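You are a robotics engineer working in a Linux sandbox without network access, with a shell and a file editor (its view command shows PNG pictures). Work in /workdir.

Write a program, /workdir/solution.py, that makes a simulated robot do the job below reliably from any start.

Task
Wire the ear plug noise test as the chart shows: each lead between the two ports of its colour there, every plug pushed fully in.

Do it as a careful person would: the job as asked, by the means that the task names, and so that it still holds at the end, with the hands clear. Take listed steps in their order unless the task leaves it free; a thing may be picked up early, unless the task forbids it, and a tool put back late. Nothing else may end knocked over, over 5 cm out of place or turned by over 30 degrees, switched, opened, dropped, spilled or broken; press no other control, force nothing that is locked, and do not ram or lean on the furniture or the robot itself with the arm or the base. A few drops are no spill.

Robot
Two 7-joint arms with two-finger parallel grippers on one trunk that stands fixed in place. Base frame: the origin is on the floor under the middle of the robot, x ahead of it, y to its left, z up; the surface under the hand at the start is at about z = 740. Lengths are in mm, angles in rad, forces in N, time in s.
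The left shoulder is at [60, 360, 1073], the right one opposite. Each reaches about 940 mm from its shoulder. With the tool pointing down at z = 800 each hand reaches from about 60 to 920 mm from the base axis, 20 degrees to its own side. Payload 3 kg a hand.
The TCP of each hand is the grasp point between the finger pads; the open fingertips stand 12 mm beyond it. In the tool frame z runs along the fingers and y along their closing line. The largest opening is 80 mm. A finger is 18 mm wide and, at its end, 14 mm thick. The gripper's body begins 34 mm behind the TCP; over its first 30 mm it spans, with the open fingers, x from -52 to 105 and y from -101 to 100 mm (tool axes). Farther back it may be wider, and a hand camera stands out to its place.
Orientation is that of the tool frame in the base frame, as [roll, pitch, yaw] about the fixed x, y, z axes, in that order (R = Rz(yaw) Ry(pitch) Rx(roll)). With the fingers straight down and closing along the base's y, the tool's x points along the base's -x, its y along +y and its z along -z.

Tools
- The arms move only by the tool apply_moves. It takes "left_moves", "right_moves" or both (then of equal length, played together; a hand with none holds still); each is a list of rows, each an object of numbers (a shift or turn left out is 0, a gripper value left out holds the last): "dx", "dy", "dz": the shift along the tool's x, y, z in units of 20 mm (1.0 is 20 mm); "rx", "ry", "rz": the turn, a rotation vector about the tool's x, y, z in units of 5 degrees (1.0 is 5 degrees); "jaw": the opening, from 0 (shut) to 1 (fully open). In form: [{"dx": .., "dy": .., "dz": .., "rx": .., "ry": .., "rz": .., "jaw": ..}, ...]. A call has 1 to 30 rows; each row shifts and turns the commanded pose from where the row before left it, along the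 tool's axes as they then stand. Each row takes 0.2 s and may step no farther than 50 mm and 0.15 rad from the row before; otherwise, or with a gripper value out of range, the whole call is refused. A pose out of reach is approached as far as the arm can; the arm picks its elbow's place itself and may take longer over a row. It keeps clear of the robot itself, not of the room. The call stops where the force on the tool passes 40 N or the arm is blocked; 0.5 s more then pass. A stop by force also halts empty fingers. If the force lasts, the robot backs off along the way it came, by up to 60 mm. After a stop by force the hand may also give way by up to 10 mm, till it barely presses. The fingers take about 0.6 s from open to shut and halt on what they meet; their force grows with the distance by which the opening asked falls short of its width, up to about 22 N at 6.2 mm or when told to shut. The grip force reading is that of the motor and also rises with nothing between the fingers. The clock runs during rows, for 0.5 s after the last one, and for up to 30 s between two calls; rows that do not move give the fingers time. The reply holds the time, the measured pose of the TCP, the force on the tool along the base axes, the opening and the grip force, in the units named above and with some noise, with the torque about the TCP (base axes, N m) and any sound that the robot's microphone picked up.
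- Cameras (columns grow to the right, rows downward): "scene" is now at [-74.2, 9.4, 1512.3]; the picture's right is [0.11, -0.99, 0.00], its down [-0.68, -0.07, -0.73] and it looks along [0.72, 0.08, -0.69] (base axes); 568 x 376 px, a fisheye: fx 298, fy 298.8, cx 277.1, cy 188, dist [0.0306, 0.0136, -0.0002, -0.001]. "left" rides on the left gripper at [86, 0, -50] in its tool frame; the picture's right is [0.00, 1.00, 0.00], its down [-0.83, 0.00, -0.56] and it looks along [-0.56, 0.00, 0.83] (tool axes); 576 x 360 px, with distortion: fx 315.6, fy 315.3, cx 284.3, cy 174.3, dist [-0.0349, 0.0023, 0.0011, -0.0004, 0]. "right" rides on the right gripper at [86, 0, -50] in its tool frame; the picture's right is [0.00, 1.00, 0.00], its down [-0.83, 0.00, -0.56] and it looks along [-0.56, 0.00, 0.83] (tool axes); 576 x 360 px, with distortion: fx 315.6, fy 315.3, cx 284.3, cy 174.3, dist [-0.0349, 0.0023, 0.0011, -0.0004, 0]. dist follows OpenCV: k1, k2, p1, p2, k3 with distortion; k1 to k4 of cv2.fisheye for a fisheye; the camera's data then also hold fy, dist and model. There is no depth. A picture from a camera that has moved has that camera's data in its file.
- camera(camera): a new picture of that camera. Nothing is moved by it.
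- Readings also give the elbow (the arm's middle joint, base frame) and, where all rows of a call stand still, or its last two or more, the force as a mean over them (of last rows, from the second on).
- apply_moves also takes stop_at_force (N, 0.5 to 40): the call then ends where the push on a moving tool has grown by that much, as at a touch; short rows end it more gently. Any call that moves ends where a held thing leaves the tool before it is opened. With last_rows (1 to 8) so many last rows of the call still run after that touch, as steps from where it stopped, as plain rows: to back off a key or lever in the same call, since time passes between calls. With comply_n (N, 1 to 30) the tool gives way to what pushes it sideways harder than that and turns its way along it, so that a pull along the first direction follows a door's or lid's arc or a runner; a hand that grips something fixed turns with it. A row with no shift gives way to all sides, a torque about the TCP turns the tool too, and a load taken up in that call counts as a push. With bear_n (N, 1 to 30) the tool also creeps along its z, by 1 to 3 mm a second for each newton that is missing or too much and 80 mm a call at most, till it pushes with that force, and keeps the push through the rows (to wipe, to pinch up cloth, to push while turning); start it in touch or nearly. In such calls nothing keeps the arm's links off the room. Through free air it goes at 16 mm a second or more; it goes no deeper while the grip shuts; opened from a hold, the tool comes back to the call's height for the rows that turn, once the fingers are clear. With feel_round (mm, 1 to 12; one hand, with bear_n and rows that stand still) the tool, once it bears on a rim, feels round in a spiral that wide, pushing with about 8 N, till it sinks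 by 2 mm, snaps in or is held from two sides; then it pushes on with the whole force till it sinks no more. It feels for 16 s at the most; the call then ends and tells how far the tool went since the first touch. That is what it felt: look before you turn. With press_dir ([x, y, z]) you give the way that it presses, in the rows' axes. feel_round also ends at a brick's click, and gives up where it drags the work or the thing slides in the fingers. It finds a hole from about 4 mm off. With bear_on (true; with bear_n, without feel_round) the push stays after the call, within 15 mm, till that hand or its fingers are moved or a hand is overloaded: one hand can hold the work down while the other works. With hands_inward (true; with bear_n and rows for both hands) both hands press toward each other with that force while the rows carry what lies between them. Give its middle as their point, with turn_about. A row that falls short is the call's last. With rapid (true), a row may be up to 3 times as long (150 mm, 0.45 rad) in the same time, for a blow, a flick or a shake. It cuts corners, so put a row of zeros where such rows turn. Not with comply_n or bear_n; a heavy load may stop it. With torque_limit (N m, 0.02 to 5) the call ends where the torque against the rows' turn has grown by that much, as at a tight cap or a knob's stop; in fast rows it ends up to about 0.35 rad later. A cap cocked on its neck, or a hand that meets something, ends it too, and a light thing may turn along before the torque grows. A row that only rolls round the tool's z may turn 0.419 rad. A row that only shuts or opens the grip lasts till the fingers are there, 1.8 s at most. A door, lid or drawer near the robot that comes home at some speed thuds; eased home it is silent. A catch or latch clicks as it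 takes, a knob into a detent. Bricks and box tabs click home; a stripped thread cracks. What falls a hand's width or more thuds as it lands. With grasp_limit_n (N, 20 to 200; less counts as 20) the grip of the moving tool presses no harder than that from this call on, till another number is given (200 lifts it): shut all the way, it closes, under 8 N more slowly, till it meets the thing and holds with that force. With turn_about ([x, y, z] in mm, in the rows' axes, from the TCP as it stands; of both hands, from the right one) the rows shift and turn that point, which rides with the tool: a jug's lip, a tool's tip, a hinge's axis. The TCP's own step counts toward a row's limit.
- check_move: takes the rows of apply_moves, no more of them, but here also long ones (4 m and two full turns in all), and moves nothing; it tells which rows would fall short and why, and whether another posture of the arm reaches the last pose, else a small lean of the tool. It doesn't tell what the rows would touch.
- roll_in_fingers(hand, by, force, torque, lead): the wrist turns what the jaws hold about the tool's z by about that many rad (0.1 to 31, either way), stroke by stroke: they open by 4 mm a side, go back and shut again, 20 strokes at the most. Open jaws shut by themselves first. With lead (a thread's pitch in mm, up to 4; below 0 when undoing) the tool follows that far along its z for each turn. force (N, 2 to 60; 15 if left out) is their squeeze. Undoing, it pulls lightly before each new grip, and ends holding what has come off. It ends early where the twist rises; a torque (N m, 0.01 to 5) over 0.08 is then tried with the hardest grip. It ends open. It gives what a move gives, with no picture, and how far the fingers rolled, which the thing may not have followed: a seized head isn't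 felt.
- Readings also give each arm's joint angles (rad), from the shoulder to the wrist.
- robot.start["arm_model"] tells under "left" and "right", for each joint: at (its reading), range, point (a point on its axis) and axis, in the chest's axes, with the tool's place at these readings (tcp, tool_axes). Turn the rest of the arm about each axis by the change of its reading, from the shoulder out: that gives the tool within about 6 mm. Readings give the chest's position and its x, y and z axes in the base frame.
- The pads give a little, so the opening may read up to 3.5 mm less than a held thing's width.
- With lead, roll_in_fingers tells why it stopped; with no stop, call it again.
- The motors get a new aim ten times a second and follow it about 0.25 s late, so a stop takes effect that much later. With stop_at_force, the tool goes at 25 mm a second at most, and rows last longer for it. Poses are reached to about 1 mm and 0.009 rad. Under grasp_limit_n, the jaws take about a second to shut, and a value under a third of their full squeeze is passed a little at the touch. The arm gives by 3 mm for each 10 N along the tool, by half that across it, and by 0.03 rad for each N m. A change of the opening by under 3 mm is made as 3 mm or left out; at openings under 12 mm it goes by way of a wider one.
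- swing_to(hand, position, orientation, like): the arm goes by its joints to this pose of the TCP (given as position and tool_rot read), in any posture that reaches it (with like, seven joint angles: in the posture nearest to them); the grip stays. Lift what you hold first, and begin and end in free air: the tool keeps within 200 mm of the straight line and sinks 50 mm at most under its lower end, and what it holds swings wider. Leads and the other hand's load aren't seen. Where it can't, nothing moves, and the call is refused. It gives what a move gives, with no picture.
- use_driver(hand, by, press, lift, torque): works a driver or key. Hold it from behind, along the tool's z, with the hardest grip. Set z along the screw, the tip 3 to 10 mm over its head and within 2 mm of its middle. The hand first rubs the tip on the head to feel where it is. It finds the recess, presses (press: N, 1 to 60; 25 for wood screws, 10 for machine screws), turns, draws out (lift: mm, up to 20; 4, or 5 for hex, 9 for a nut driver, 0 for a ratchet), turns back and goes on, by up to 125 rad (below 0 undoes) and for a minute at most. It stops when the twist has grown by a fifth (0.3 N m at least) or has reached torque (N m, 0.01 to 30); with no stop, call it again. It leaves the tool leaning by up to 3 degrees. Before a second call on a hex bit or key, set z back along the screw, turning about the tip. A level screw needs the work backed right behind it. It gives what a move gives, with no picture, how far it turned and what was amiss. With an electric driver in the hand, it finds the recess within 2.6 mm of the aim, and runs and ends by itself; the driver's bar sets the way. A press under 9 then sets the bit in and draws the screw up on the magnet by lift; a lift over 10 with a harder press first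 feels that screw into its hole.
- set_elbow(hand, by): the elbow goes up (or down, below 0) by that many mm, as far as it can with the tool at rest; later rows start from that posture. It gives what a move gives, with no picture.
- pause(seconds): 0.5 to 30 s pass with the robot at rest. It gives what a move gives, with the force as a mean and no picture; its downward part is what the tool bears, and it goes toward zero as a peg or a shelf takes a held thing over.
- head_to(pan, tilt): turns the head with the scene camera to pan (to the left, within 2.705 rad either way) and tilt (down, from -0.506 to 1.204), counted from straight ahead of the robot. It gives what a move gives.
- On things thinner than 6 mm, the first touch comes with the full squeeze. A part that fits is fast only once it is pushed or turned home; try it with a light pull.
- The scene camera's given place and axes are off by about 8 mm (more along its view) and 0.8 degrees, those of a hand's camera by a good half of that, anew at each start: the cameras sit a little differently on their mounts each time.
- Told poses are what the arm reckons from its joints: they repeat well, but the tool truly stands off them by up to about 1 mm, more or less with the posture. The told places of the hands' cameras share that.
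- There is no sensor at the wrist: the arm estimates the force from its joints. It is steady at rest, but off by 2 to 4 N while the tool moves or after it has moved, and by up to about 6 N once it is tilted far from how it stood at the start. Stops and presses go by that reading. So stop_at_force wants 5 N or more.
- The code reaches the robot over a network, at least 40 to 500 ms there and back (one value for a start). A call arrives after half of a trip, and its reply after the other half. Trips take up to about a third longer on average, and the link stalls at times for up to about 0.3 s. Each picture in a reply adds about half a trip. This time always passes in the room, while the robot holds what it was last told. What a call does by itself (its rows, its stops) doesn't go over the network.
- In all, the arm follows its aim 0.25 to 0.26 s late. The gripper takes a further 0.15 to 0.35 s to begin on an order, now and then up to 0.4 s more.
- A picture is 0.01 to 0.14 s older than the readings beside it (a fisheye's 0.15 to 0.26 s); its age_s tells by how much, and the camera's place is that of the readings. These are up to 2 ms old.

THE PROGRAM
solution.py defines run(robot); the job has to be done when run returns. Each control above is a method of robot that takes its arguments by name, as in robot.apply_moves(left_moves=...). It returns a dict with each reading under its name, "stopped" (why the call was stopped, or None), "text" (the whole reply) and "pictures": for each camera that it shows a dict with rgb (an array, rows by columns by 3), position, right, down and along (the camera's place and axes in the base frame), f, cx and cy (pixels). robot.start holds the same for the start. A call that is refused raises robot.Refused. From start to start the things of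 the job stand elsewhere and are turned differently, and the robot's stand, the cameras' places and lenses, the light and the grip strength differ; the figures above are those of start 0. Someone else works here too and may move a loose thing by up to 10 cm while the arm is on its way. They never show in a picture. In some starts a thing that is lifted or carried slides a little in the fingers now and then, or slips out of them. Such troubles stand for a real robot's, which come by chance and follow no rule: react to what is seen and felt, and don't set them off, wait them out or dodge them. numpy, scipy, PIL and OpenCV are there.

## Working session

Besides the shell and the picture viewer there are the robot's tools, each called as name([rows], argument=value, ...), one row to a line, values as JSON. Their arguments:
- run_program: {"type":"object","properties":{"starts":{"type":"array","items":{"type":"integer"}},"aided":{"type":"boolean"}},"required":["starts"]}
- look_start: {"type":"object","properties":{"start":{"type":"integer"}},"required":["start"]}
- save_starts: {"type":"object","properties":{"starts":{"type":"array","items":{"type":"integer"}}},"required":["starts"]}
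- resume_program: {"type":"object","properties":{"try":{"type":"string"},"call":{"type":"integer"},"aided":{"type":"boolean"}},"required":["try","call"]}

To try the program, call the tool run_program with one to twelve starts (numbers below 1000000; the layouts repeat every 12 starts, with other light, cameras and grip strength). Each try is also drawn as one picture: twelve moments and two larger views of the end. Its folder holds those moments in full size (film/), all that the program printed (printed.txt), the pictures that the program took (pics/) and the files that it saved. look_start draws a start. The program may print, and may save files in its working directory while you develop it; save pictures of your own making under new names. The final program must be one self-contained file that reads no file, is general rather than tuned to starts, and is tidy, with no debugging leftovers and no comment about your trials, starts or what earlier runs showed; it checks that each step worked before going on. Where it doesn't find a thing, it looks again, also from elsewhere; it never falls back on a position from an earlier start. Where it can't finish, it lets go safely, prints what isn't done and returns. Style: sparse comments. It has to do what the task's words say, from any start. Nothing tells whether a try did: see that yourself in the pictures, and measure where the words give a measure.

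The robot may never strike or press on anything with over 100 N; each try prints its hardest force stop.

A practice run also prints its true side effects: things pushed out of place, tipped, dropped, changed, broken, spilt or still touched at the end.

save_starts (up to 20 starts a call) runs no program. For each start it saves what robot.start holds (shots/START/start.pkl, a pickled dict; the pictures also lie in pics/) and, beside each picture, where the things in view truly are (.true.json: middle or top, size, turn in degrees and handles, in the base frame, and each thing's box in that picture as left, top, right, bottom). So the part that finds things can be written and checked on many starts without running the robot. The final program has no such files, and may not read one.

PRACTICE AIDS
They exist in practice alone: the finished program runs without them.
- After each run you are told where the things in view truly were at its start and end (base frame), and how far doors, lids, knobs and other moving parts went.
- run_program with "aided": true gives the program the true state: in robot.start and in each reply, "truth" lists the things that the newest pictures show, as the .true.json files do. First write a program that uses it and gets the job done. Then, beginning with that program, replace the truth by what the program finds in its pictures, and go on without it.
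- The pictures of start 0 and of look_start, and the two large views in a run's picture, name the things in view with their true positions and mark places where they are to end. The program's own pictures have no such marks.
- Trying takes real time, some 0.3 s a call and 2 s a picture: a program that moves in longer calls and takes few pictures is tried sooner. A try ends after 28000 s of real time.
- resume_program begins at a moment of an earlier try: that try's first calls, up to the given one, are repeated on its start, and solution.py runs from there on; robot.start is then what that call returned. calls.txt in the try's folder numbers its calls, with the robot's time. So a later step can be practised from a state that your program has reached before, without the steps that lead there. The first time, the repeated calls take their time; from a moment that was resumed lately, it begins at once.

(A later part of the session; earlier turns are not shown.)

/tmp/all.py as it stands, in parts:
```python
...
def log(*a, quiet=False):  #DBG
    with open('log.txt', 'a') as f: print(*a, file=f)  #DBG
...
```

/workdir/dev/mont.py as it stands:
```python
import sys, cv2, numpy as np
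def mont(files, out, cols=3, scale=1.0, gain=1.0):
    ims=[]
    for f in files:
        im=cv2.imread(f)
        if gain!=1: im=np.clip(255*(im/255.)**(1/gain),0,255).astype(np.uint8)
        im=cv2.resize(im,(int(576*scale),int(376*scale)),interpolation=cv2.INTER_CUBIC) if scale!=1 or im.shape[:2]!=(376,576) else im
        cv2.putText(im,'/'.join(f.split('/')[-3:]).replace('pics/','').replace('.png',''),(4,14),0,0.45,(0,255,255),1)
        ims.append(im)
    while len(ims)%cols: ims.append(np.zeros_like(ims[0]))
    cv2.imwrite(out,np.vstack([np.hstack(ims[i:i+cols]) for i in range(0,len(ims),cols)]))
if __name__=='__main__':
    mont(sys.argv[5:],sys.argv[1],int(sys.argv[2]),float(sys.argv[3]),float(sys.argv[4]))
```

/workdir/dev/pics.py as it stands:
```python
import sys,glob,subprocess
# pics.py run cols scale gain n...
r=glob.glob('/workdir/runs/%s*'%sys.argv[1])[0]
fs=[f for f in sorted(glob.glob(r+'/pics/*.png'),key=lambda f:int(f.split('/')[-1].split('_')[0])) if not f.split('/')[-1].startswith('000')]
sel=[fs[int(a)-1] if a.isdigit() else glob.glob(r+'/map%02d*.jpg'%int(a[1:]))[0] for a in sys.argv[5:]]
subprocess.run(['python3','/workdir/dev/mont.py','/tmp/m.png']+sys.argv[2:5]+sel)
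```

```bash
cd /workdir; cat src/e_map.py; grep -n "DEVICES" -A8 src/a_geom.py | head -40
```

```text
# A plug that doesn't show has a score of 0, and about `unseen` mm of its cable don't show either.
Plug = namedtuple("Plug", "colour middle deg score cable unseen", defaults=[0])


def outline_score(view, colour, middles, degs, radius):
    """How well level plug bodies at these poses fit the edge of their colour in a picture (1 at best)."""
    axis = heading(degs)[:, None]
    sight = (middles - view.eye)[:, None]
    side = np.cross(axis, sight)
    side /= np.linalg.norm(side, axis=2, keepdims=True)
    rim = np.cross(side, axis)
    rim *= -np.sign(np.sum(rim * sight, 2, keepdims=True) * np.sum(axis * sight, 2, keepdims=True) + 1e-9)
    run, arc = np.linspace(-0.9, 0.9, 8), np.radians(np.linspace(25, 155, 6))
    on_axis = np.concatenate([run, run, np.ones(6), -np.ones(6)])[:, None]
    on_side = np.concatenate([np.ones(8), -np.ones(8), np.cos(arc), np.cos(arc)])[:, None]
    on_rim = np.concatenate([np.zeros(16), np.sin(arc), -np.sin(arc)])[:, None]
    outward = np.where(np.abs(on_axis) == 1, on_axis * axis, on_side * side)
    edge = middles[:, None] + on_axis * BODY / 2 * axis + radius * (on_side * side + on_rim * rim)
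    steps = np.array([0.5, 1.2, 2.2, 3.4])
    points = edge[:, :, None] + outward[:, :, None] * np.concatenate([-steps, steps])[:, None]
    cover = np.clip(tint(view.sample(view.chroma, points), colour) / 0.6, 0, 1)
    return (cover[..., :4] - cover[..., 4:]).mean((1, 2))


def fit_plug(view, colour, start, radius):
    """Middle, bearing of the pin and score of the plug that lies near `start`."""
    middle, deg = at_height(start, TABLE + radius), 0.0
    for shift, turns in ((3.0, np.arange(0, 180, 15)), (1.5, 5 * np.arange(-2, 3)), (0.5, 2 * np.arange(-2, 3)),
                         (0.2, 0.7 * np.arange(-2, 3))):
        dx, dy, turn = (g.ravel() for g in np.meshgrid(np.arange(-2, 3), np.arange(-2, 3), turns))
        middles = middle + shift * np.column_stack([dx, dy, 0 * dx])
        scores = outline_score(view, colour, middles, deg + turn, radius)
        middle, deg = middles[scores.argmax()], deg + turn[scores.argmax()]

    def tail(d):
        """Evidence of the dark relief and of the cable on the side that `d` points to."""
        cable = lattice(middle, heading(d + 90), np.arange(-7, 7.1), heading(d), np.arange(28, 40, 2.0))
        relief = lattice(middle, heading(d + 90), np.arange(-2.5, 2.6), heading(d), np.arange(18, 23.0))
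        return tint(view.sample(view.chroma, cable), colour).max(1).mean() - 0.6 * view.sample(view.log, relief).mean()

    return middle, wrap(deg + 180 * (tail(deg) > tail(deg + 180))), scores.max()


def fit_seated(view, socket):
    """How a plug in a socket is off its known seat (mm outward, mm leftward, degrees), and the score of that fit."""
    deg, off = socket.device.deg, np.zeros(3)
    for ranges in ((np.arange(-14, 34, 2), np.arange(-24, 25, 2), (-14, -7, 0, 7, 14)), [np.arange(-2, 2.1, 0.5)] * 2 + [range(-6, 7, 2)]):
        offs = off + np.array(list(product(*ranges)))
        middles = socket.out(BODY / 2) + offs[:, :2] @ np.array([-heading(deg), heading(deg + 90)])
        scores = outline_score(view, socket.colour, middles, deg + offs[:, 2], socket.kind.radius)
        off = offs[scores.argmax()]
    return off, scores.max()


def fit_held(view, colour, centre, deg, radius):
    """Middle of the rear face of a plug that is seen from behind near `centre`, and the score of that fit."""
    arc, steps = np.radians(np.arange(-40, 221, 10)), np.array([0.25, 0.6, 1.1])
    spokes = np.outer(np.cos(arc), heading(deg + 90)) + np.outer(np.sin(arc), UP)
    rim = spokes[:, None] * (radius + np.concatenate([-steps, steps]))[:, None]
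    grid = np.array(list(product(range(-4, 5), repeat=3))) @ np.array([4 * heading(deg), 0.8 * heading(deg + 90), UP])
    for scale in (1.0, 0.3, 0.08):
        centres = centre + scale * grid
        cover = np.clip(tint(view.sample(view.chroma, centres[:, None, None] + rim), colour) / 0.6, 0, 1)
        scores = (cover[..., :3] - cover[..., 3:]).mean((1, 2))
        centre = centres[scores.argmax()]
    return centre, scores.max()


def on_fingers(view):
    """Whether the hand's camera shows a cable so close by, where the fingers are, that it must hang on them."""
    disc, band = cv2.getStructuringElement(cv2.MORPH_ELLIPSE, (15, 15)), view.chroma[-90:]
    return any(cv2.morphologyEx(np.uint8(tint(band, k) > 0.4), cv2.MORPH_OPEN, disc).sum() > 1400 for k in PIGMENTS)


class TableMap:
    """The leads as they lie before the devices, at 1 mm a cell, from a row of pictures and maybe a `close` one."""

    def __init__(self, bench, views, close=None):
        self.bench, self.views = bench, views
        self.corner = np.array([-520.0, -40.0])
        self.points = lattice(bench.point(*self.corner, TABLE + 3), heading(bench.deg + 90), np.arange(1040),
                              -heading(bench.deg), np.arange(400))
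        self.sources = views + ([close] if close else [])
        chromas = np.array([view.sample(view.chroma, self.points) for view in self.sources])
        shown = np.array([view.shows(self.points) for view in self.sources])
        distances = np.array([np.where(seen & ~self.hidden(view), np.linalg.norm(self.points - view.eye, axis=2), np.inf)
                              for view, seen in zip(self.sources, shown)])
        self.source, self.seen = distances.argmin(0), np.isfinite(distances.min(0))
        c = np.take_along_axis(chromas, self.source[None, ..., None], 0)[0] * self.seen[..., None]
        narrow = stand_out(c, 51)
        self.tints = {k: np.minimum(tint(narrow, k), tint(c, k)) for k in PIGMENTS}
        aloft = np.zeros(self.seen.shape, bool)
        for colour in {s.colour for s in bench.sockets if s.filled}:
            layers = tint(chromas[:len(views)], colour) * shown[:len(views)]
            flat = np.where(shown[:len(views)].sum(0) > 1, cv2.dilate(self.match(layers, (0, 3, 6)), np.ones((3, 3))), 1)
            flat = np.minimum(self.tints[colour], flat)
            raised = self.match(layers * (self.gap_to(flat > 0.3) > 4), range(9, 42, 3)) * (bench.out(self.points) > 30)
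            self.tints[colour] = np.maximum(flat, raised)
            aloft |= raised > 0.3
        self.plugs = [p for colour in PIGMENTS for p in self.find_plugs(colour)]
        self.gaps = {k: self.gap_to(self.cells_of(k)) for k in PIGMENTS}
        self.gap_aloft, self.gap_busy = self.gap_to(aloft), self.gap_to(np.zeros_like(aloft))
        wired = [k for k in PIGMENTS if all(s.filled for s in bench.pair(k))]
        self.loops = {k: self.gap_to_hull(np.vstack([self.attached(k)] + [s.place for s in bench.pair(k)])) for k in wired}

    def match(self, layers, heights):
        """Where two of the pictures' layers agree on a thing at one of these heights."""
        matches = []
        for height in heights:
            warped = []
            for view, layer in zip(self.views, layers):
                scale = 1 / (1 - height / (view.eye[2] - TABLE - 3))
                warp = np.column_stack([scale * np.eye(2), (1 - scale) * self.cell(view.eye)])
                warped.append(cv2.warpAffine(layer, warp, layer.shape[::-1], flags=cv2.INTER_LINEAR | cv2.WARP_INVERSE_MAP))
            matches.append(np.sort(warped, 0)[-2])
        return np.max(matches, 0)

    def cell(self, points):
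        return np.stack([self.bench.left(points), self.bench.out(points)], -1) - self.corner

    def at(self, image, points):
        return lookup(image, self.cell(points))

    def draw(self, mask, points):
        cv2.fillConvexPoly(mask, cv2.convexHull(np.round(self.cell(points)).astype(np.int32)), 1)

    def hidden(self, view):
        mask = np.zeros(self.points.shape[:2], np.uint8)
        for block in self.bench.blocks():
            rays = block.corners() - view.eye
            self.draw(mask, view.eye + rays * ((TABLE - view.eye[2]) / np.minimum(rays[:, 2], -20))[:, None])
        return cv2.dilate(mask, np.ones((5, 5), np.uint8)) > 0

    def footprint(self, plugs):
        mask = np.zeros(self.points.shape[:2], np.uint8)
        for plug in plugs:
            kind = self.bench.pair(plug.colour)[0].kind
            for back, front, half in ((-BODY / 2, BODY / 2, kind.radius), (-BODY / 2 - RELIEF, BODY / 2 + kind.pin, 3.5)):
                self.draw(mask, lattice(plug.middle, heading(plug.deg), [back, front],
                                        heading(plug.deg + 90), [-half, half]).reshape(-1, 3))
        return mask > 0

    def trail(self, points, width):
        mask = np.zeros(self.seen.shape, np.uint8)
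        return cv2.polylines(mask, [np.round(self.cell(points)).astype(np.int32)], False, 1, width) > 0

    def coloured(self, colour):
        labels, _ = ndimage.label(self.tints[colour] > 0.24, np.ones((3, 3)))
        return (np.bincount(labels.ravel()) > 25)[labels] & (labels > 0)

    def cells_of(self, colour):
        plugs = [p for p in self.plugs if p.colour == colour]
        return np.any([self.coloured(colour), self.footprint(plugs)] + [self.trail(p.cable, 2) for p in plugs], 0)

    def attached(self, colour):
        """Points of a wired lead, without stray specks of its colour."""
        labels, _ = ndimage.label(self.gaps[colour] < 12)
        return self.points[(self.gaps[colour] == 0) & (np.bincount(labels.ravel())[labels] > 2000)]

    @staticmethod
    def gap_to(mask):
        return np.minimum(cv2.distanceTransform((~mask).astype(np.uint8), cv2.DIST_L2, 5), 500)

    def gap_to_plugs(self, but=None):
        return self.gap_to(self.footprint([p for p in self.plugs if but is None or p.middle is not but.middle]))

    def gap_to_hull(self, points):
        mask = np.zeros(self.seen.shape, np.uint8)
        self.draw(mask, points)
        return self.gap_to(mask > 0)

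    def gap_to_loops(self, colour):
        """Distance from the wired leads that this one is too short to be linked with, and from what they enclose."""
        return np.min([np.full(self.seen.shape, 500, np.float32)]
                      + [gap for k, gap in self.loops.items() if self.bench.span(k, colour) > 130], 0)

    def enclosed(self, plug):
        """How many points of a plug's cable lie in or behind such a loop: they must be drawn out from under it."""
        inside = self.at(self.gap_to_loops(plug.colour), np.vstack([plug.middle, plug.cable[:55]])) < 2
        return inside.nonzero()[0].max() + 1 if inside.any() else 0

    def gap(self, but=None):
        """Distance of each cell from the nearest lead, leaving out the one of colour `but`."""
        return np.min([g for colour, g in self.gaps.items() if colour != but], 0)

    def limits(self):
        """The least and the greatest (left, out) for laying a plug: somewhat beyond the leads, but short of the table's edges."""
        cells = self.cell(np.vstack([self.lead(p.colour) for p in self.plugs] + [s.out(60) for s in self.bench.sockets]))
        (near, inner), (far, outer) = cells.min(0).astype(int), cells.max(0).astype(int)
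        shades = np.array([view.sample(view.log, self.points) for view in self.sources])

        def steps(axis):
            contrast = np.abs(ndimage.correlate1d(shades, np.repeat([0.25, 0, -0.25], [4, 9, 4]), axis))
            return np.where(self.seen, np.take_along_axis(contrast, self.source[None], 0)[0], 1)

        def room(profile, most):
            return np.argmax(np.append(profile[10:most], 1) > 0.25)

        front, ends = np.percentile(steps(1)[:, near:far], 70, 1), np.percentile(steps(2)[inner + 40:outer], 70, 0)
        return (self.corner + (near - room(ends[near::-1], 70), inner),
                self.corner + (far + room(ends[far:], 150), outer + room(front[outer:], 70)))

    def with_arches(self, colours):
        """The map as it will be once these leads hang from their sockets."""
        table = copy(self)
        table.bench, table.gaps, table.loops = deepcopy(self.bench), dict(self.gaps), dict(self.loops)
        for colour in colours:
            arch = self.bench.arch(colour)
            band = self.trail(arch, 20)
            table.gaps[colour] = np.minimum(self.gaps.get(colour, np.inf), self.gap_to(band))
            table.gap_busy, table.loops[colour] = np.minimum(table.gap_busy, table.gaps[colour]), self.gap_to_hull(arch)
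            table.gap_aloft = np.minimum(table.gap_aloft, self.gap_to(band & (self.bench.out(self.points) < 135)))
            for socket in table.bench.pair(colour):
                socket.filled = True
        return table

    def without(self, colour):
        table = copy(self)
        table.plugs = [p for p in self.plugs if p.colour != colour]
        table.gaps = {k: gap for k, gap in self.gaps.items() if k != colour}
        return table

    def mate(self, plug):
        return next((p for p in self.plugs if p.colour == plug.colour and p.middle is not plug.middle), None)

    def neighbours(self, colour):
        """The other leads' plugs that lie close to this one's, the nearest first."""
        gaps = [min(np.linalg.norm(p.middle - own.middle) for own in self.plugs if own.colour == colour) for p in self.plugs]
        return [self.plugs[i] for i in np.argsort(gaps) if self.plugs[i].colour != colour and gaps[i] < 70]

    def lead(self, colour):
        """Points of a loose lead, 1 mm apart."""
        cables = [np.vstack([p.middle, p.cable[:75]]) for p in self.plugs if p.colour == colour]
        return np.vstack([c[:-1] + f * np.diff(c, axis=0) for c in cables for f in (0, 0.25, 0.5, 0.75)])

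    def lies_on(self, top, colour):
        points = self.lead(colour)
        return (self.at(self.tints[top], points) > np.maximum(self.at(self.tints[colour], points), 0.25)).sum() >= 3

    def hangs_at(self, colour):
        """Where a lead with a plug out of sight runs over the table's edge, or None."""
        known = sum(p.colour == colour and p.score > 0 for p in self.plugs) + sum(s.filled for s in self.bench.pair(colour))
        points = self.points[self.coloured(colour) & (np.abs(self.bench.margin(self.points) + 11) < 3)]
        return points[len(points) // 2] if known < 2 and len(points) > 8 else None

    def find_plugs(self, colour):
        pair = self.bench.pair(colour)
        rows, cols = peaks(cv2.GaussianBlur(np.clip(self.tints[colour] / 0.6, 0, 1), (0, 0), 4.5), 21, 0.42)
        found = []
        for r, k in zip(rows[:7], cols[:7]):
            if self.seen[r, k]:
                found.append(fit_plug(self.sources[self.source[r, k]], colour, self.points[r, k], pair[0].kind.radius))
        plugs = []
        for middle, deg, score in sorted(found, key=lambda f: -f[2]):
            if score > 0.42 and self.bench.margin(middle) > -22 and all(np.linalg.norm(middle - p.middle) > 11 for p in plugs):
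                plugs.append(Plug(colour, middle, deg, score, self.trace(colour, middle, deg)))
        seated = [s for s in pair if s.filled]
        if len(plugs) + len(seated) == 1:
            plugs += self.hidden_plug(colour, [plugs[0].middle] * 2 if plugs else [seated[0].out(50), seated[0].out(90)])
        return plugs[:len(pair) - len(seated)]

    def hidden_plug(self, colour, start):
        """Follows a lead from its known end as far as it shows; gives a list of the plug supposed to be there."""
        shown = self.coloured(colour)
        way, disc = self.gap_to(shown) < 9, cv2.getStructuringElement(cv2.MORPH_ELLIPSE, (9, 9))
        front = reached = self.trail(np.array(start), 50) & way
        length = 0
        while front.any():
            last, front = front, (cv2.dilate(reached.astype(np.uint8), disc) > 0) & way & ~reached
            reached, length = reached | front, length + 4
        if length < 60:
            return []
        cable = self.points[shown & reached]
        end = cable[np.linalg.norm(cable - self.points[last][0], axis=1).argmin()]
        deg = bearing(end - cable[np.linalg.norm(cable - end, axis=1) < 25].mean(0))
        cable = self.trace(colour, end + (BODY / 2 + RELIEF) * heading(deg), deg)
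        return [Plug(colour, end, deg, 0, cable[8:], max(CABLE_LENGTH - 30 - length, 0))] if len(cable) > 14 else []

    def trace(self, colour, middle, deg):
        """Points of the cable, 4 mm apart, from the end of a plug's relief on."""
        image = cv2.GaussianBlur(np.minimum(self.tints[colour], 0.8), (0, 0), 1.0)
        deg, turns, ahead = deg + 180, np.arange(-30, 31, 2.0), np.arange(3.0, 16.0, 2.0)
        path, blind = [at_height(middle + (BODY / 2 + RELIEF) * heading(deg), TABLE + CABLE_RADIUS)], 0
        while len(path) < CABLE_LENGTH / 4 and blind < 6:
            support = self.at(image, path[-1] + heading(deg + turns)[:, None] * ahead[:, None]).mean(1)
            best = np.argmax(support - 0.002 * np.abs(turns))
            deg += turns[best]
            path.append(path[-1] + 4 * heading(deg))
            blind = 0 if self.at(image, path[-1]) > 0.15 else blind + 1
        return np.array(path[:len(path) - blind])
27:DEVICES = (
28-    ("speaker", 90, 100, 153, (("INPUT", 0, MINI),)),
29-    ("test ears", 130, 100, 94, (("LEFT", 30, JACK), ("RIGHT", -30, JACK))),
30-    ("level meter", 220, 108, 118, (("TONE", 78, MINI), ("LEFT", 26, JACK), ("RIGHT", -26, JACK), ("POWER", -78, POWER))),
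31-    ("battery pack", 90, 110, 88, (("POWER", 0, POWER),)),
32-)
33-
34-# Hue, hue tolerance (degrees) and full strength in log chroma.
35-PIGMENTS = {"red": (35, 18, 1.3), "yellow": (84, 11, 1.6), "green": (172, 28, 0.62), "blue": (243, 22, 1.1)}
```

```bash
cd /workdir; sed -n 672,725p runs/044_start138/log.txt | cut -c1-200; sed -n 15,28p src/a_geom.py
```

```text
   play 22 {'stop_at_force': 9} [539.   62.3 833.3] F [-1.   1.8  1.4] op 11.2 q [-0.   0.5  0.7  2.4  0.7 -0.3 -1. ]  
   play 1 {} [538.6  62.  818.7] F [-2.1  1.7  0.1] op 11.2 q [-0.   0.6  0.7  2.4  0.7 -0.3 -1. ]  
  picture 89 left
  held [ 3.4 -0.5  3.5] 0.43
  ring off left 0.00 up 0.10 like 0.98 score 1.00
   play 3 {'stop_at_force': 9} [577.9  23.8 785.4] F [-2.   1.3 -1.5] op 11.2 q [-0.   0.9  0.7  2.2  0.5 -0.5 -1.1]  
   play 1 {} [584.3  17.1 784.7] F [-1.2  2.6 -0.9] op 11.2 q [-0.   0.9  0.7  2.2  0.6 -0.5 -1.1]  
   play 1 {} [583.8  19.  786.3] F [-0.8  2.  -0.7] op 11.2 q [-0.   0.9  0.7  2.2  0.6 -0.5 -1.1]  
   play 13 {'stop_at_force': 6} [593.2  10.2 786.8] F [-0.9  1.  -0.4] op 11.2 q [ 0.   0.9  0.7  2.1  0.6 -0.4 -1.1]  
  poke 0 0 depth 7.5 side 0.6 up 0.8
  push [-2.5  0.6  0.8]  F [-1.3  0.1 -0.4]
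   play 1 {'stop_at_force': 30} [595.3   7.6 785.7] F [0.7 0.9 0.3] op 11.2 q [ 0.   0.9  0.7  2.1  0.6 -0.4 -1.1]  
  push [ 0.8  0.2 -0.3]  F [-0.1  1.1  0.3]
   play 1 {'stop_at_force': 30} [597.3   6.4 786.3] F [-0.5  3.8  0.8] op 11.2 q [ 0.   0.9  0.7  2.1  0.6 -0.4 -1.1]  
  push [3.1 0.8 0.3]  F [-3.   2.3  0.8]
   play 1 {'stop_at_force': 30} [597.4   6.4 786.4] F [-7.8  9.7  1.1] op 11.2 q [ 0.   0.9  0.7  2.1  0.6 -0.4 -1.1]  
  push [3.1 0.9 0.4]  F [-12.4   1.3   1.1]
   play 1 {'stop_at_force': 30} [597.5   6.4 786.5] F [-14.4  15.1   3.5] op 11.2 q [ 0.   0.9  0.7  2.1  0.6 -0.4 -1.1]  
  push [3.2 0.9 0.5]  F [-20.9   0.5   3.5]
   play 1 {'stop_at_force': 30} [597.5   6.4 786.5] F [-13.9  14.3   1.7] op 11.2 q [ 0.   0.9  0.7  2.1  0.6 -0.4 -1.1]  
  push [3.2 0.9 0.5]  F [-19.9   0.3   1.7]
   play 1 {'stop_at_force': 30} [597.6   6.4 786.6] F [-17.3  16.5   2.7] op 11.2 q [ 0.   0.9  0.6  2.1  0.6 -0.4 -1.1]  
  push [3.3 1.  0.6]  F [-23.9  -0.6   2.7]
   play 1 {'stop_at_force': 30} [597.6   6.3 786.7] F [-18.7  18.4   3. ] op 11.2 q [ 0.1  0.9  0.6  2.1  0.6 -0.4 -1.1]  
  push [3.4 0.9 0.7]  F [-26.2  -0.2   3. ]
   play 1 {'stop_at_force': 30} [598.    6.5 786.8] F [-20.6  18.4   3.7] op 11.2 q [ 0.1  0.9  0.6  2.1  0.6 -0.4 -1.1]  
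  push [3.5 1.4 0.8]  F [-27.6  -1.6   3.7]
   play 3 {'stop_at_force': 30} [598.3   5.3 790. ] F [-3.7  1.4  5.4] op 11.2 q [ 0.   0.9  0.7  2.1  0.6 -0.4 -1.1]  
  pushed level meter POWER  slid 3.5 short 0.0 F [-3.6 -1.6  5.4]
   play 1 {} [598.1   5.5 790.3] F [-0.2  2.  -0.3] op 23.2 q [ 0.   0.9  0.7  2.1  0.6 -0.4 -1.1]  
   play 7 {} [566.6  38.1 857.2] F [-0.8  0.4 -1. ] op 23.2 q [-0.1  0.6  0.8  2.3  0.6 -0.4 -1. ]  
   play 4 {} [524.5  83.  860.8] F [0.3 0.9 0. ] op 79.6 q [ 0.8  0.3 -0.3  2.4  0.3  0.3 -0.5]  
  picture 90 left
   play 4 {} [501.2 108.7 970.2] F [-1.2 -0.8 -1.1] op 79.6 q [ 0.9 -0.  -0.3  2.5  0.1  0.6 -0.3]  
   swing [-0.2  0.2  0.2] [-0.2  0.1  0.2] q [ 0.9 -0.  -0.3  2.2 -0.   1.2 -0.1] 
  picture 91 left
   swing [ 0.1  0.4 -0.1] [-0.  -0.2 -0. ] q [ 0.3  0.2 -0.   1.9 -0.1  1.2 -0.5] 
  picture 92 left
   swing [-0.2 -0.3 -0.3] [ 0.1  0.  -0.2] q [ 0.1  0.7 -0.1  1.2 -0.1  1.4 -0.8] 
  picture 93 left
  inspect test ears LEFT [-1.5 -0.5  0. ] 0.68
  inspect test ears RIGHT [-1.  0.  0.] 0.72
  inspect level meter LEFT [-1.5  0.   2. ] 0.63
  inspect level meter RIGHT [-1.   0.5  0. ] 0.75
  inspect level meter POWER [34. 21.  3.] 0.25
   play 10 {} [532.9  12.9 914.8] F [-0.2  0.   0.8] op 79.6 q [ 0.5  0.3  0.1  2.1 -0.1  0.8 -0.1]  
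  picture 94 left
  ring off left -0.42 up 0.54 like 0.96 score 1.00
  inspect closer level meter POWER [34. 19.  8.] 0.28 True
   play 2 {} [589.3  68.4 915.6] F [-0.1 -0.7 -1.4] op 79.6 q [ 0.4  0.4  0.1  2.  -0.   0.8 -0.3]  
  picture 95 left
  inspect closer level meter POWER [0. 2. 7.] 0.02 True
MAP map21_survey clock 863.7
options [('y', -123, 188, -127, 1, 0), ('y', 312, 182, 66, 1, 0), ('g', -251, 185, -121, 0, 0), ('g', -131, 43, -41, 0, 0)]
TABLE = 740.0
SOCKET_HEIGHT = 40.5
RING = 10.0
BODY = 30.0
RELIEF = 10.0
CABLE_RADIUS = 2.2
CABLE_LENGTH = 390.0

Kind = namedtuple("Kind", "radius pin")
JACK, MINI, POWER = Kind(7.5, 30.0), Kind(6.0, 14.0), Kind(6.0, 10.0)

# Name, width, depth, height and sockets (name, place to the left of the middle, plug), from left to right.
DEVICES = (
    ("speaker", 90, 100, 153, (("INPUT", 0, MINI),)),
```

```bash
cd /workdir; python3 dev/pics.py 044_start138 3 1 1.0 88 89 90 94 m21 m23 m24 m26 m27; ls runs/044_start138 | grep jpg | tr '\n' ' '
```

```text
map01_survey.jpg map02_close.jpg map03_survey.jpg map04_close.jpg map05_survey.jpg map06_close.jpg map07_survey.jpg map08_close.jpg map09_survey.jpg map10_close.jpg map11_survey.jpg map12_close.jpg map13_survey.jpg map14_close.jpg map15_survey.jpg map16_close.jpg map17_survey.jpg map18_close.jpg map19_survey.jpg map20_close.jpg map21_survey.jpg map22_close.jpg map23_survey.jpg map24_close.jpg map25_survey.jpg map26_close.jpg map27_survey.jpg map28_survey.jpg map29_survey.jpg 
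```

View /tmp/m.png

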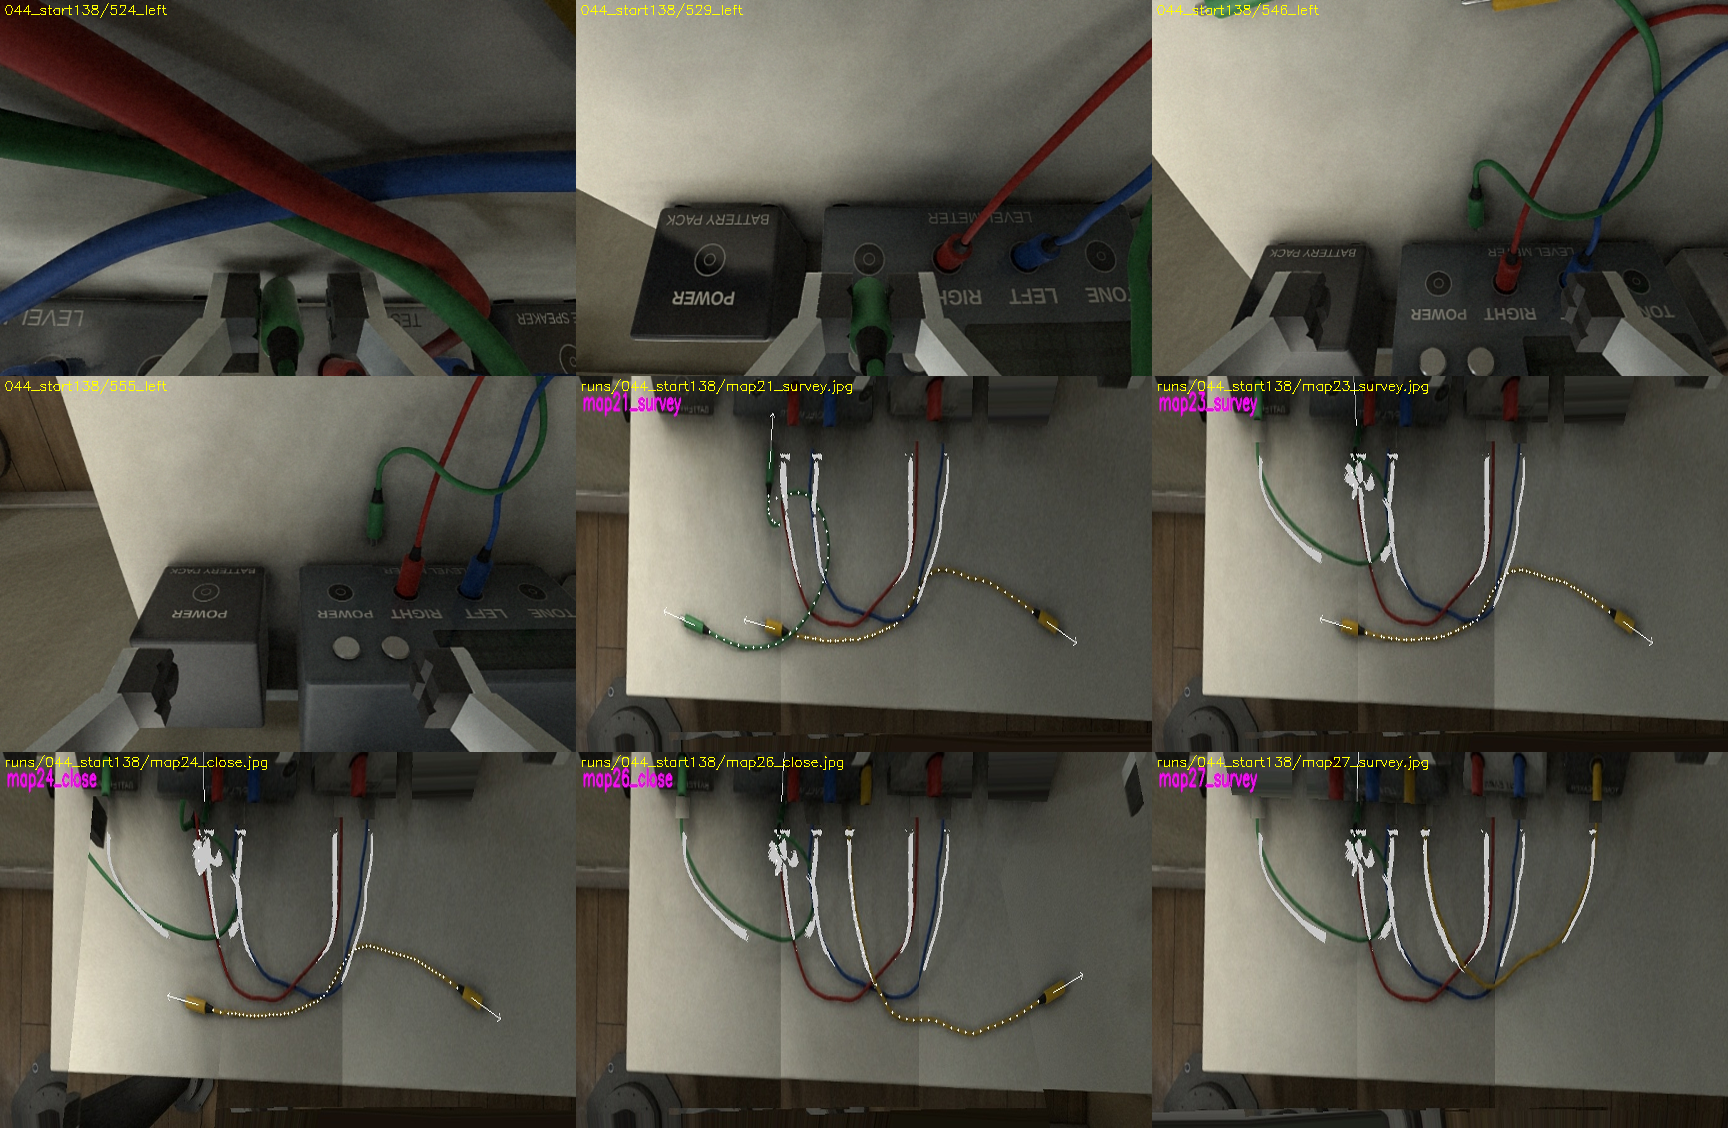

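```bash
cd /workdir; cat > dev/nosnap.py <<'E'
import sys,glob,re
tot=0
for pre in sys.argv[1:]:
  for r in sorted(glob.glob('/workdir/runs/%s*'%pre)):
    try: L=[l.rstrip() for l in open(r+'/log.txt') if not l.startswith('   play') and not l.startswith('  push [') and 'picture' not in l and 'swing' not in l]
    except: continue
    for i,l in enumerate(L):
        if l.startswith('  pushed'):
            tot+=1
            if 'snap' in l: continue
            name=l.split('pushed ')[1].split('  slid')[0]
            held=next((m for m in L[i::-1] if m.startswith('  held') or 'press in' in m or 'new grip' in m),'')
            poke=next((m for m in L[i::-1] if m.startswith('  poke') or m.startswith('  again')),'')
            nxt=[m for m in L[i+1:i+25] if ('inspect' in m and name in m) or m.startswith('  new grip') or (m.startswith('  pushed') and name in m) or m.startswith('SETB')][:3]
            print(r.split('/')[-1][:3],r[-3:],l[9:].split(' F ')[0],'|',held.strip(),'|',poke.strip()[:28],'=>',' ; '.join(re.sub(r'\s+',' ',m.replace(name,'').split(' F ')[0]) for m in nxt)[:150])
print(tot)
E
python3 dev/nosnap.py 037 041 044 033 034 035 036| cut -c1-260
```

```text
037 108 test ears RIGHT  slid 16.9 short 0.0 | held [5.1 1.  3.2] 0.50 | poke 0 -2.5 depth 6.3 side 0 =>  inspect [ 1. -2.5 2. ] 0.50 ;  inspect closer [ 1.5 -1.5 -4. ] 0.60 False ;  inspect closer [ 2. 2. -20.] 0.56 False
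037 108 test ears RIGHT  slid 13.5 short 0.0 | held [ 7.1  1.  -0. ] 0.38 | poke 0 -5 depth 6.9 side 0.4 =>  inspect [32.5 11. 18. ] 0.22 ;  inspect closer [12.5 19.5 0. ] 0.24 True ;  inspect closer [ 12. 26. -18.] 0.19 True
037 109 level meter LEFT  slid -5.7 short 5.5 | held [-0.9  0.6 -0.9] 0.59 | poke 0 0 depth 7.8 side -0.2 =>  new grip 5.7 ;  pushed snap slid -1.6 short 0.0 ;  inspect [-1. 0.5 2. ] 0.64
037 110 level meter RIGHT  slid -5.1 short 5.5 | held [-0.1  1.1 -0.7] 0.68 | again depth 7.1 False F [-0. =>  new grip 5.1 ;  pushed snap slid -1.5 short 0.0 ;  inspect [-3. -0.5 0. ] 0.67
037 110 level meter POWER  slid 6.0 short 0.0 | held [ 1.8  0.6 -0.7] 0.62 | again depth 5.8 False F [-0. =>  inspect [ 34. -1. -10.] 0.42 ;  inspect closer [ 34. -22. -7.] 0.46 False ;  inspect closer [ 33.5 -9.5 -12. ] 0.45 False
037 111 level meter LEFT  slid 2.7 short 0.0 | held [ 9.3 -1.8  2. ] 0.52 | again depth 10.8 False F [-1 =>  inspect [ 2. -6.5 4. ] 0.62 ;  inspect closer [ 3. -7. 3.] 0.63 False ;  inspect closer [ 3.5 -6. 5. ] 0.67 False
037 111 level meter RIGHT  slid 18.4 short 0.0 | held [ 4.3 -1.8 -0.6] 0.74 | poke 0 0 depth 8.3 side -0.1 =>  inspect [1. 0. 2.] 0.63 ;  inspect closer [ 2.5 1. -2. ] 0.63 False ;  inspect closer [2. 0. 0.] 0.67 False
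037 112 level meter LEFT  slid -11.1 short 10.5 | held [-1.  -0.5 -0.3] 0.59 | poke 0 0 depth 8.6 side -0.2 =>  new grip 11.1 ;  pushed snap slid -0.3 short 0.0 ;  inspect [-2. -0.5 0. ] 0.62
037 113 speaker INPUT  slid 4.4 short 0.0 | held [-3.7 -2.5  0.4] 0.63 | again depth 0.6 False F [-1. =>  inspect [ 2. -7.5 4. ] 0.57 ;  inspect closer [ 3. -4.5 5. ] 0.62 False ;  inspect closer [ 3. -4. 7.] 0.65 False
037 114 level meter RIGHT  slid -13.5 short 13.2 | held [-6.2 -0.1  1.5] 0.62 | poke 0 0 depth 8.5 side 0.1  =>  new grip 13.5 ;  pushed snap slid -1.1 short 0.0 ;  inspect [-0.5 -0.5 0. ] 0.66
037 114 level meter LEFT  slid -0.2 short 0.0 | press in level meter LEFT [7.5 0.  0. ] | again depth 2.1 False F [-2. =>  inspect [-1.5 0.5 0. ] 0.58 ;  inspect [-2. 0.5 0. ] 0.58 ;  inspect [-2. 0.5 0. ] 0.58
037 114 level meter RIGHT  slid -0.4 short 0.0 | press in level meter RIGHT [-0.5  0.   0. ] | again depth 2.1 False F [-2. =>  inspect [-1.5 0. 2. ] 0.63 ;  inspect [-2. 0. 0.] 0.69
037 114 level meter POWER  slid 0.9 short 0.0 | press in level meter POWER [-2.5  0.   2. ] | again depth 2.1 False F [-2. =>  inspect [-3.5 -0.5 2. ] 0.73
037 115 level meter POWER  slid -0.7 short 0.0 | held [-2.4  0.7 -0. ] 0.75 | again depth 5.0 False F [-1. =>  inspect [6. 0.5 0. ] 0.66 ;  inspect closer [ 6. -2. 2.] 0.75 False ;  inspect closer [6.5 0. 0. ] 0.76 False
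037 115 level meter POWER  slid -2.5 short 0.0 | press in level meter POWER [6.5 0.  0. ] | again depth 5.0 False F [-1. =>  inspect [ 32.5 -25. -2. ] 0.49 ;  inspect closer [ 30. -24.5 -2. ] 0.48 False ;  inspect closer [ 30. -11.5 -5. ] 0.46 False
037 116 level meter RIGHT  slid -9.8 short 9.7 | held [-7.7 -0.6 -0.1] 0.66 | again depth 11.2 False F [-3 =>  new grip 9.8 ;  pushed snap slid 1.6 short 0.0 ;  inspect [-1. 1. 2.] 0.74
037 116 level meter LEFT  slid -11.2 short 8.3 | held [-1.2 -0.2  2.6] 0.52 | again depth 3.9 False F [-8. =>  new grip 11.2 ;  pushed snap slid 0.6 short 0.0 ;  inspect [-0.5 1. 0. ] 0.61
037 116 level meter POWER  slid 4.2 short 0.0 | held [-1.5 -0.2 -1.4] 0.63 | again depth 6.6 False F [-1. =>  inspect [ 4.5 1. -3. ] 0.66 ;  inspect closer [5. 0. 0.] 0.74 False ;  inspect closer [ 5. 1. -2.] 0.75 False
037 116 level meter POWER  slid -1.7 short 0.0 | press in level meter POWER [ 5.  1. -2.] | again depth 6.6 False F [-1. =>  inspect [ 5. 1. -3.] 0.66 ;  inspect closer [5. 0. 0.] 0.76 False ;  inspect closer [ 5. 0.5 -2. ] 0.75 False
037 116 level meter POWER  slid -2.2 short 0.0 | press in level meter POWER [ 5.   0.5 -2. ] | again depth 6.6 False F [-1. =>  inspect [ 6. 1.5 -2. ] 0.68 ;  inspect closer [ 5.5 -0.5 0. ] 0.77 False ;  inspect closer [ 5.5 0.5 -2. ] 0.77 False
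037 116 level meter POWER  slid -2.0 short 0.0 | press in level meter POWER [ 5.5  0.5 -2. ] | again depth 6.6 False F [-1. =>  inspect [ 6.5 1.5 -5. ] 0.67 ;  inspect closer [6.5 0. 0. ] 0.76 False ;  inspect closer [ 7. 1. -4.] 0.76 False
037 116 level meter POWER  slid -1.2 short 0.0 | press in level meter POWER [ 7.  1. -4.] | again depth 6.6 False F [-1. =>  inspect [ 34. -24. -20.] 0.49 ;  inspect closer [ 32. -23. -20.] 0.49 False ;  inspect closer [ 30.5 -11.5 -20. ] 0.44 False
037 116 level meter TONE  slid -4.2 short 3.5 | held [-6.7 -0.7  0.7] 0.64 | again depth 7.3 False F [-9. =>  new grip 4.2 ;  pushed snap slid -3.5 short 0.0 ;  inspect [-1.5 1. -4. ] 0.71
037 118 level meter RIGHT  slid -5.8 short 5.5 | held [-1.   0.3 -1. ] 0.79 | again depth 7.1 False F [ 0. =>  new grip 5.8 ;  pushed snap slid -1.7 short 0.0 ;  inspect [-1. 1. 0.] 0.70
041 120 level meter LEFT  slid -4.1 short 4.1 | held [-1.8 -1.   1.6] 0.60 | again depth 10.3 False F [ 0 =>  new grip 4.1 ;  pushed snap slid -1.0 short 0.0 ;  inspect [-1. 1. 2.] 0.59
041 123 level meter RIGHT  slid 18.9 short 0.0 | held [ 1.6  1.9 -0.5] 0.68 | poke 0 0 depth 7.8 side 0.0  =>  inspect [ 4. -1. 2.] 0.64 ;  inspect closer [ 5. -0.5 0. ] 0.71 False ;  inspect closer [ 5. -0.5 0. ] 0.72 False
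041 124 level meter LEFT  slid -5.8 short 5.5 | held [-0.3  1.  -0.4] 0.64 | poke 0 0 depth 7.6 side 0.2  =>  new grip 5.8 ;  pushed snap slid -5.1 short 0.0 ;  inspect [-1.5 0.5 2. ] 0.60
041 129 level meter LEFT  slid -4.7 short 4.7 | held [-1.5 -0.5  0.4] 0.64 | poke 0 0 depth 6.9 side -0.1 =>  new grip 4.7 ;  pushed snap slid 0.2 short 0.0 ;  inspect [-3. -1.5 0. ] 0.59
041 130 level meter LEFT  slid -6.2 short 7.0 | held [-2.6  0.5  0.1] 0.52 | again depth 9.6 False F [ 0. =>  new grip 6.2 ;  pushed snap slid -2.1 short 0.0 ;  inspect [-1. 0. 2.] 0.63
041 130 level meter RIGHT  slid -6.0 short 5.5 | held [-0.3  0.3 -0.1] 0.79 | again depth 9.3 False F [-2. =>  new grip 6.0 ;  pushed snap slid -5.1 short 0.0 ;  inspect [-1.5 -0.5 0. ] 0.71
041 131 level meter LEFT  slid -5.2 short 8.8 | held [-6.8  0.2  3.4] 0.54 | again depth 7.7 False F [-4. =>  new grip 5.2 ;  pushed snap slid -1.8 short 0.0 ;  inspect [-1.5 -1.5 0. ] 0.56
044 132 level meter RIGHT  slid 13.7 short 0.0 | held [3.9 0.4 2.5] 0.56 | again depth 9.0 False F [-6. =>  inspect [18.5 -6.5 5. ] 0.13 ;  inspect closer [ 18. -19. 16.] 0.15 True ;  inspect closer [18.5 -9. 9. ] 0.17 True
044 132 level meter LEFT  slid -4.0 short 4.4 | held [ 3.8 -0.3  3.6] 0.44 | poke 0 -5 depth 6.3 side -0. =>  new grip 4.0 ;  pushed snap slid -2.3 short 0.0 ;  inspect [-3. -1. 2.] 0.56
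044 133 level meter TONE  slid -1.9 short 0.0 | held [-2.4 -0.  -1.7] 0.38 | poke 0 0 depth 6.3 side -0.1 =>  new grip 1.9 ;  pushed snap slid 3.2 short 0.0 ;  inspect [-1.5 0. -2. ] 0.68
044 134 level meter RIGHT  slid -4.8 short 5.0 | held [-0.   1.2 -0. ] 0.78 | poke 0 -5 depth 7.8 side 0.2 =>  new grip 4.8 ;  pushed snap slid -3.9 short 0.0 ;  inspect [-2. -0.5 0. ] 0.71
044 135 level meter LEFT  slid -8.4 short 11.5 | held [-3.7 -1.   3.4] 0.53 | poke 0 0 depth 7.2 side -0.2 =>  new grip 8.4 ;  pushed snap slid -4.1 short 0.0 ;  inspect [1. 2. 0.] 0.62
044 136 level meter LEFT  slid -5.0 short 4.4 | held [-2.1 -1.2  0.5] 0.55 | again depth 9.3 False F [-2. =>  new grip 5.0 ;  pushed snap slid -1.7 short 0.0 ;  inspect [-2. 1. 0.] 0.60
044 137 level meter LEFT  slid -5.2 short 5.5 | held [-1.6 -1.3  0.4] 0.72 | poke 0 0 depth 8.3 side -0.2 =>  new grip 5.2 ;  pushed snap slid -2.2 short 0.0 ;  inspect [-2.5 -1. 2. ] 0.60
044 138 level meter POWER  slid 3.5 short 0.0 | held [ 3.4 -0.5  3.5] 0.43 | poke 0 0 depth 7.5 side 0.6  =>  inspect [34. 21. 3.] 0.25 ;  inspect closer [34. 19. 8.] 0.28 True ;  inspect closer [0. 2. 7.] 0.02 True
044 139 test ears LEFT  slid 20.3 short 0.0 | held [-0.9 -2.   0.1] 0.68 | poke 0 0 depth 8.1 side -0.6 =>  inspect [10.5 -1.5 2. ] 0.62 ;  inspect closer [12. -2. 2.] 0.71 False ;  inspect closer [12. -2. 2.] 0.69 False
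044 139 level meter RIGHT  slid -3.9 short 4.4 | held [-0.6 -2.5  0.2] 0.64 | poke 0 0 depth 8.3 side -0.1 =>  new grip 3.9 ;  pushed snap slid -3.4 short 0.0 ;  inspect [-1.5 0. 0. ] 0.67
044 139 speaker INPUT  slid 4.6 short 0.0 | held [-6.8 -2.5  1.4] 0.64 | poke 0 0 depth -2.5 side -3. =>  inspect [17.5 17.5 18. ] 0.03 ;  inspect closer [ 2. 9.5 -20. ] 0.02 False ;  inspect closer [ 26. -3. -16.] 0.02 False
044 139 speaker INPUT  slid -3.3 short 0.0 | held [-7.9 -2.   1.5] 0.60 | poke 0 0 depth -3.1 side -3. =>  new grip 3.3 ; SETBACK the yellow lead is not in the fingers ;  inspect [23.5 24.5 18. ] 0.03
044 140 level meter LEFT  slid -7.2 short 9.1 | held [-7.  -0.9  3.8] 0.48 | again depth 6.3 False F [-2. =>  new grip 7.2 ;  pushed snap slid -3.0 short 0.0 ;  inspect [-1.5 0.5 2. ] 0.60
044 142 level meter LEFT  slid -9.2 short 8.6 | held [-3.1 -1.   0.8] 0.71 | again depth 10.4 False F [-3 =>  new grip 9.2 ;  pushed snap slid 0.5 short 0.0 ;  inspect [-1.5 -1. 0. ] 0.65
044 142 level meter RIGHT  slid -5.1 short 4.7 | held [-3.1 -0.8  0.7] 0.75 | poke 0 0 depth 5.6 side 0.2  =>  new grip 5.1 ;  pushed snap slid -1.3 short 0.0 ;  inspect [-2. -0.5 2. ] 0.68
044 143 level meter LEFT  slid -10.5 short 9.9 | held [-1.5  1.2  0.6] 0.65 | poke 0 0 depth 7.9 side 0.8  =>  new grip 10.5 ;  pushed snap slid -0.2 short 0.0 ;  inspect [-2.5 -0.5 2. ] 0.60
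044 143 level meter RIGHT  slid -6.6 short 9.4 | held [-6.5  1.2  3. ] 0.57 | again depth 7.4 False F [-3. =>  new grip 6.6 ;  pushed snap slid -2.6 short 0.0 ;  inspect [-2.5 0. 0. ] 0.67
318
```

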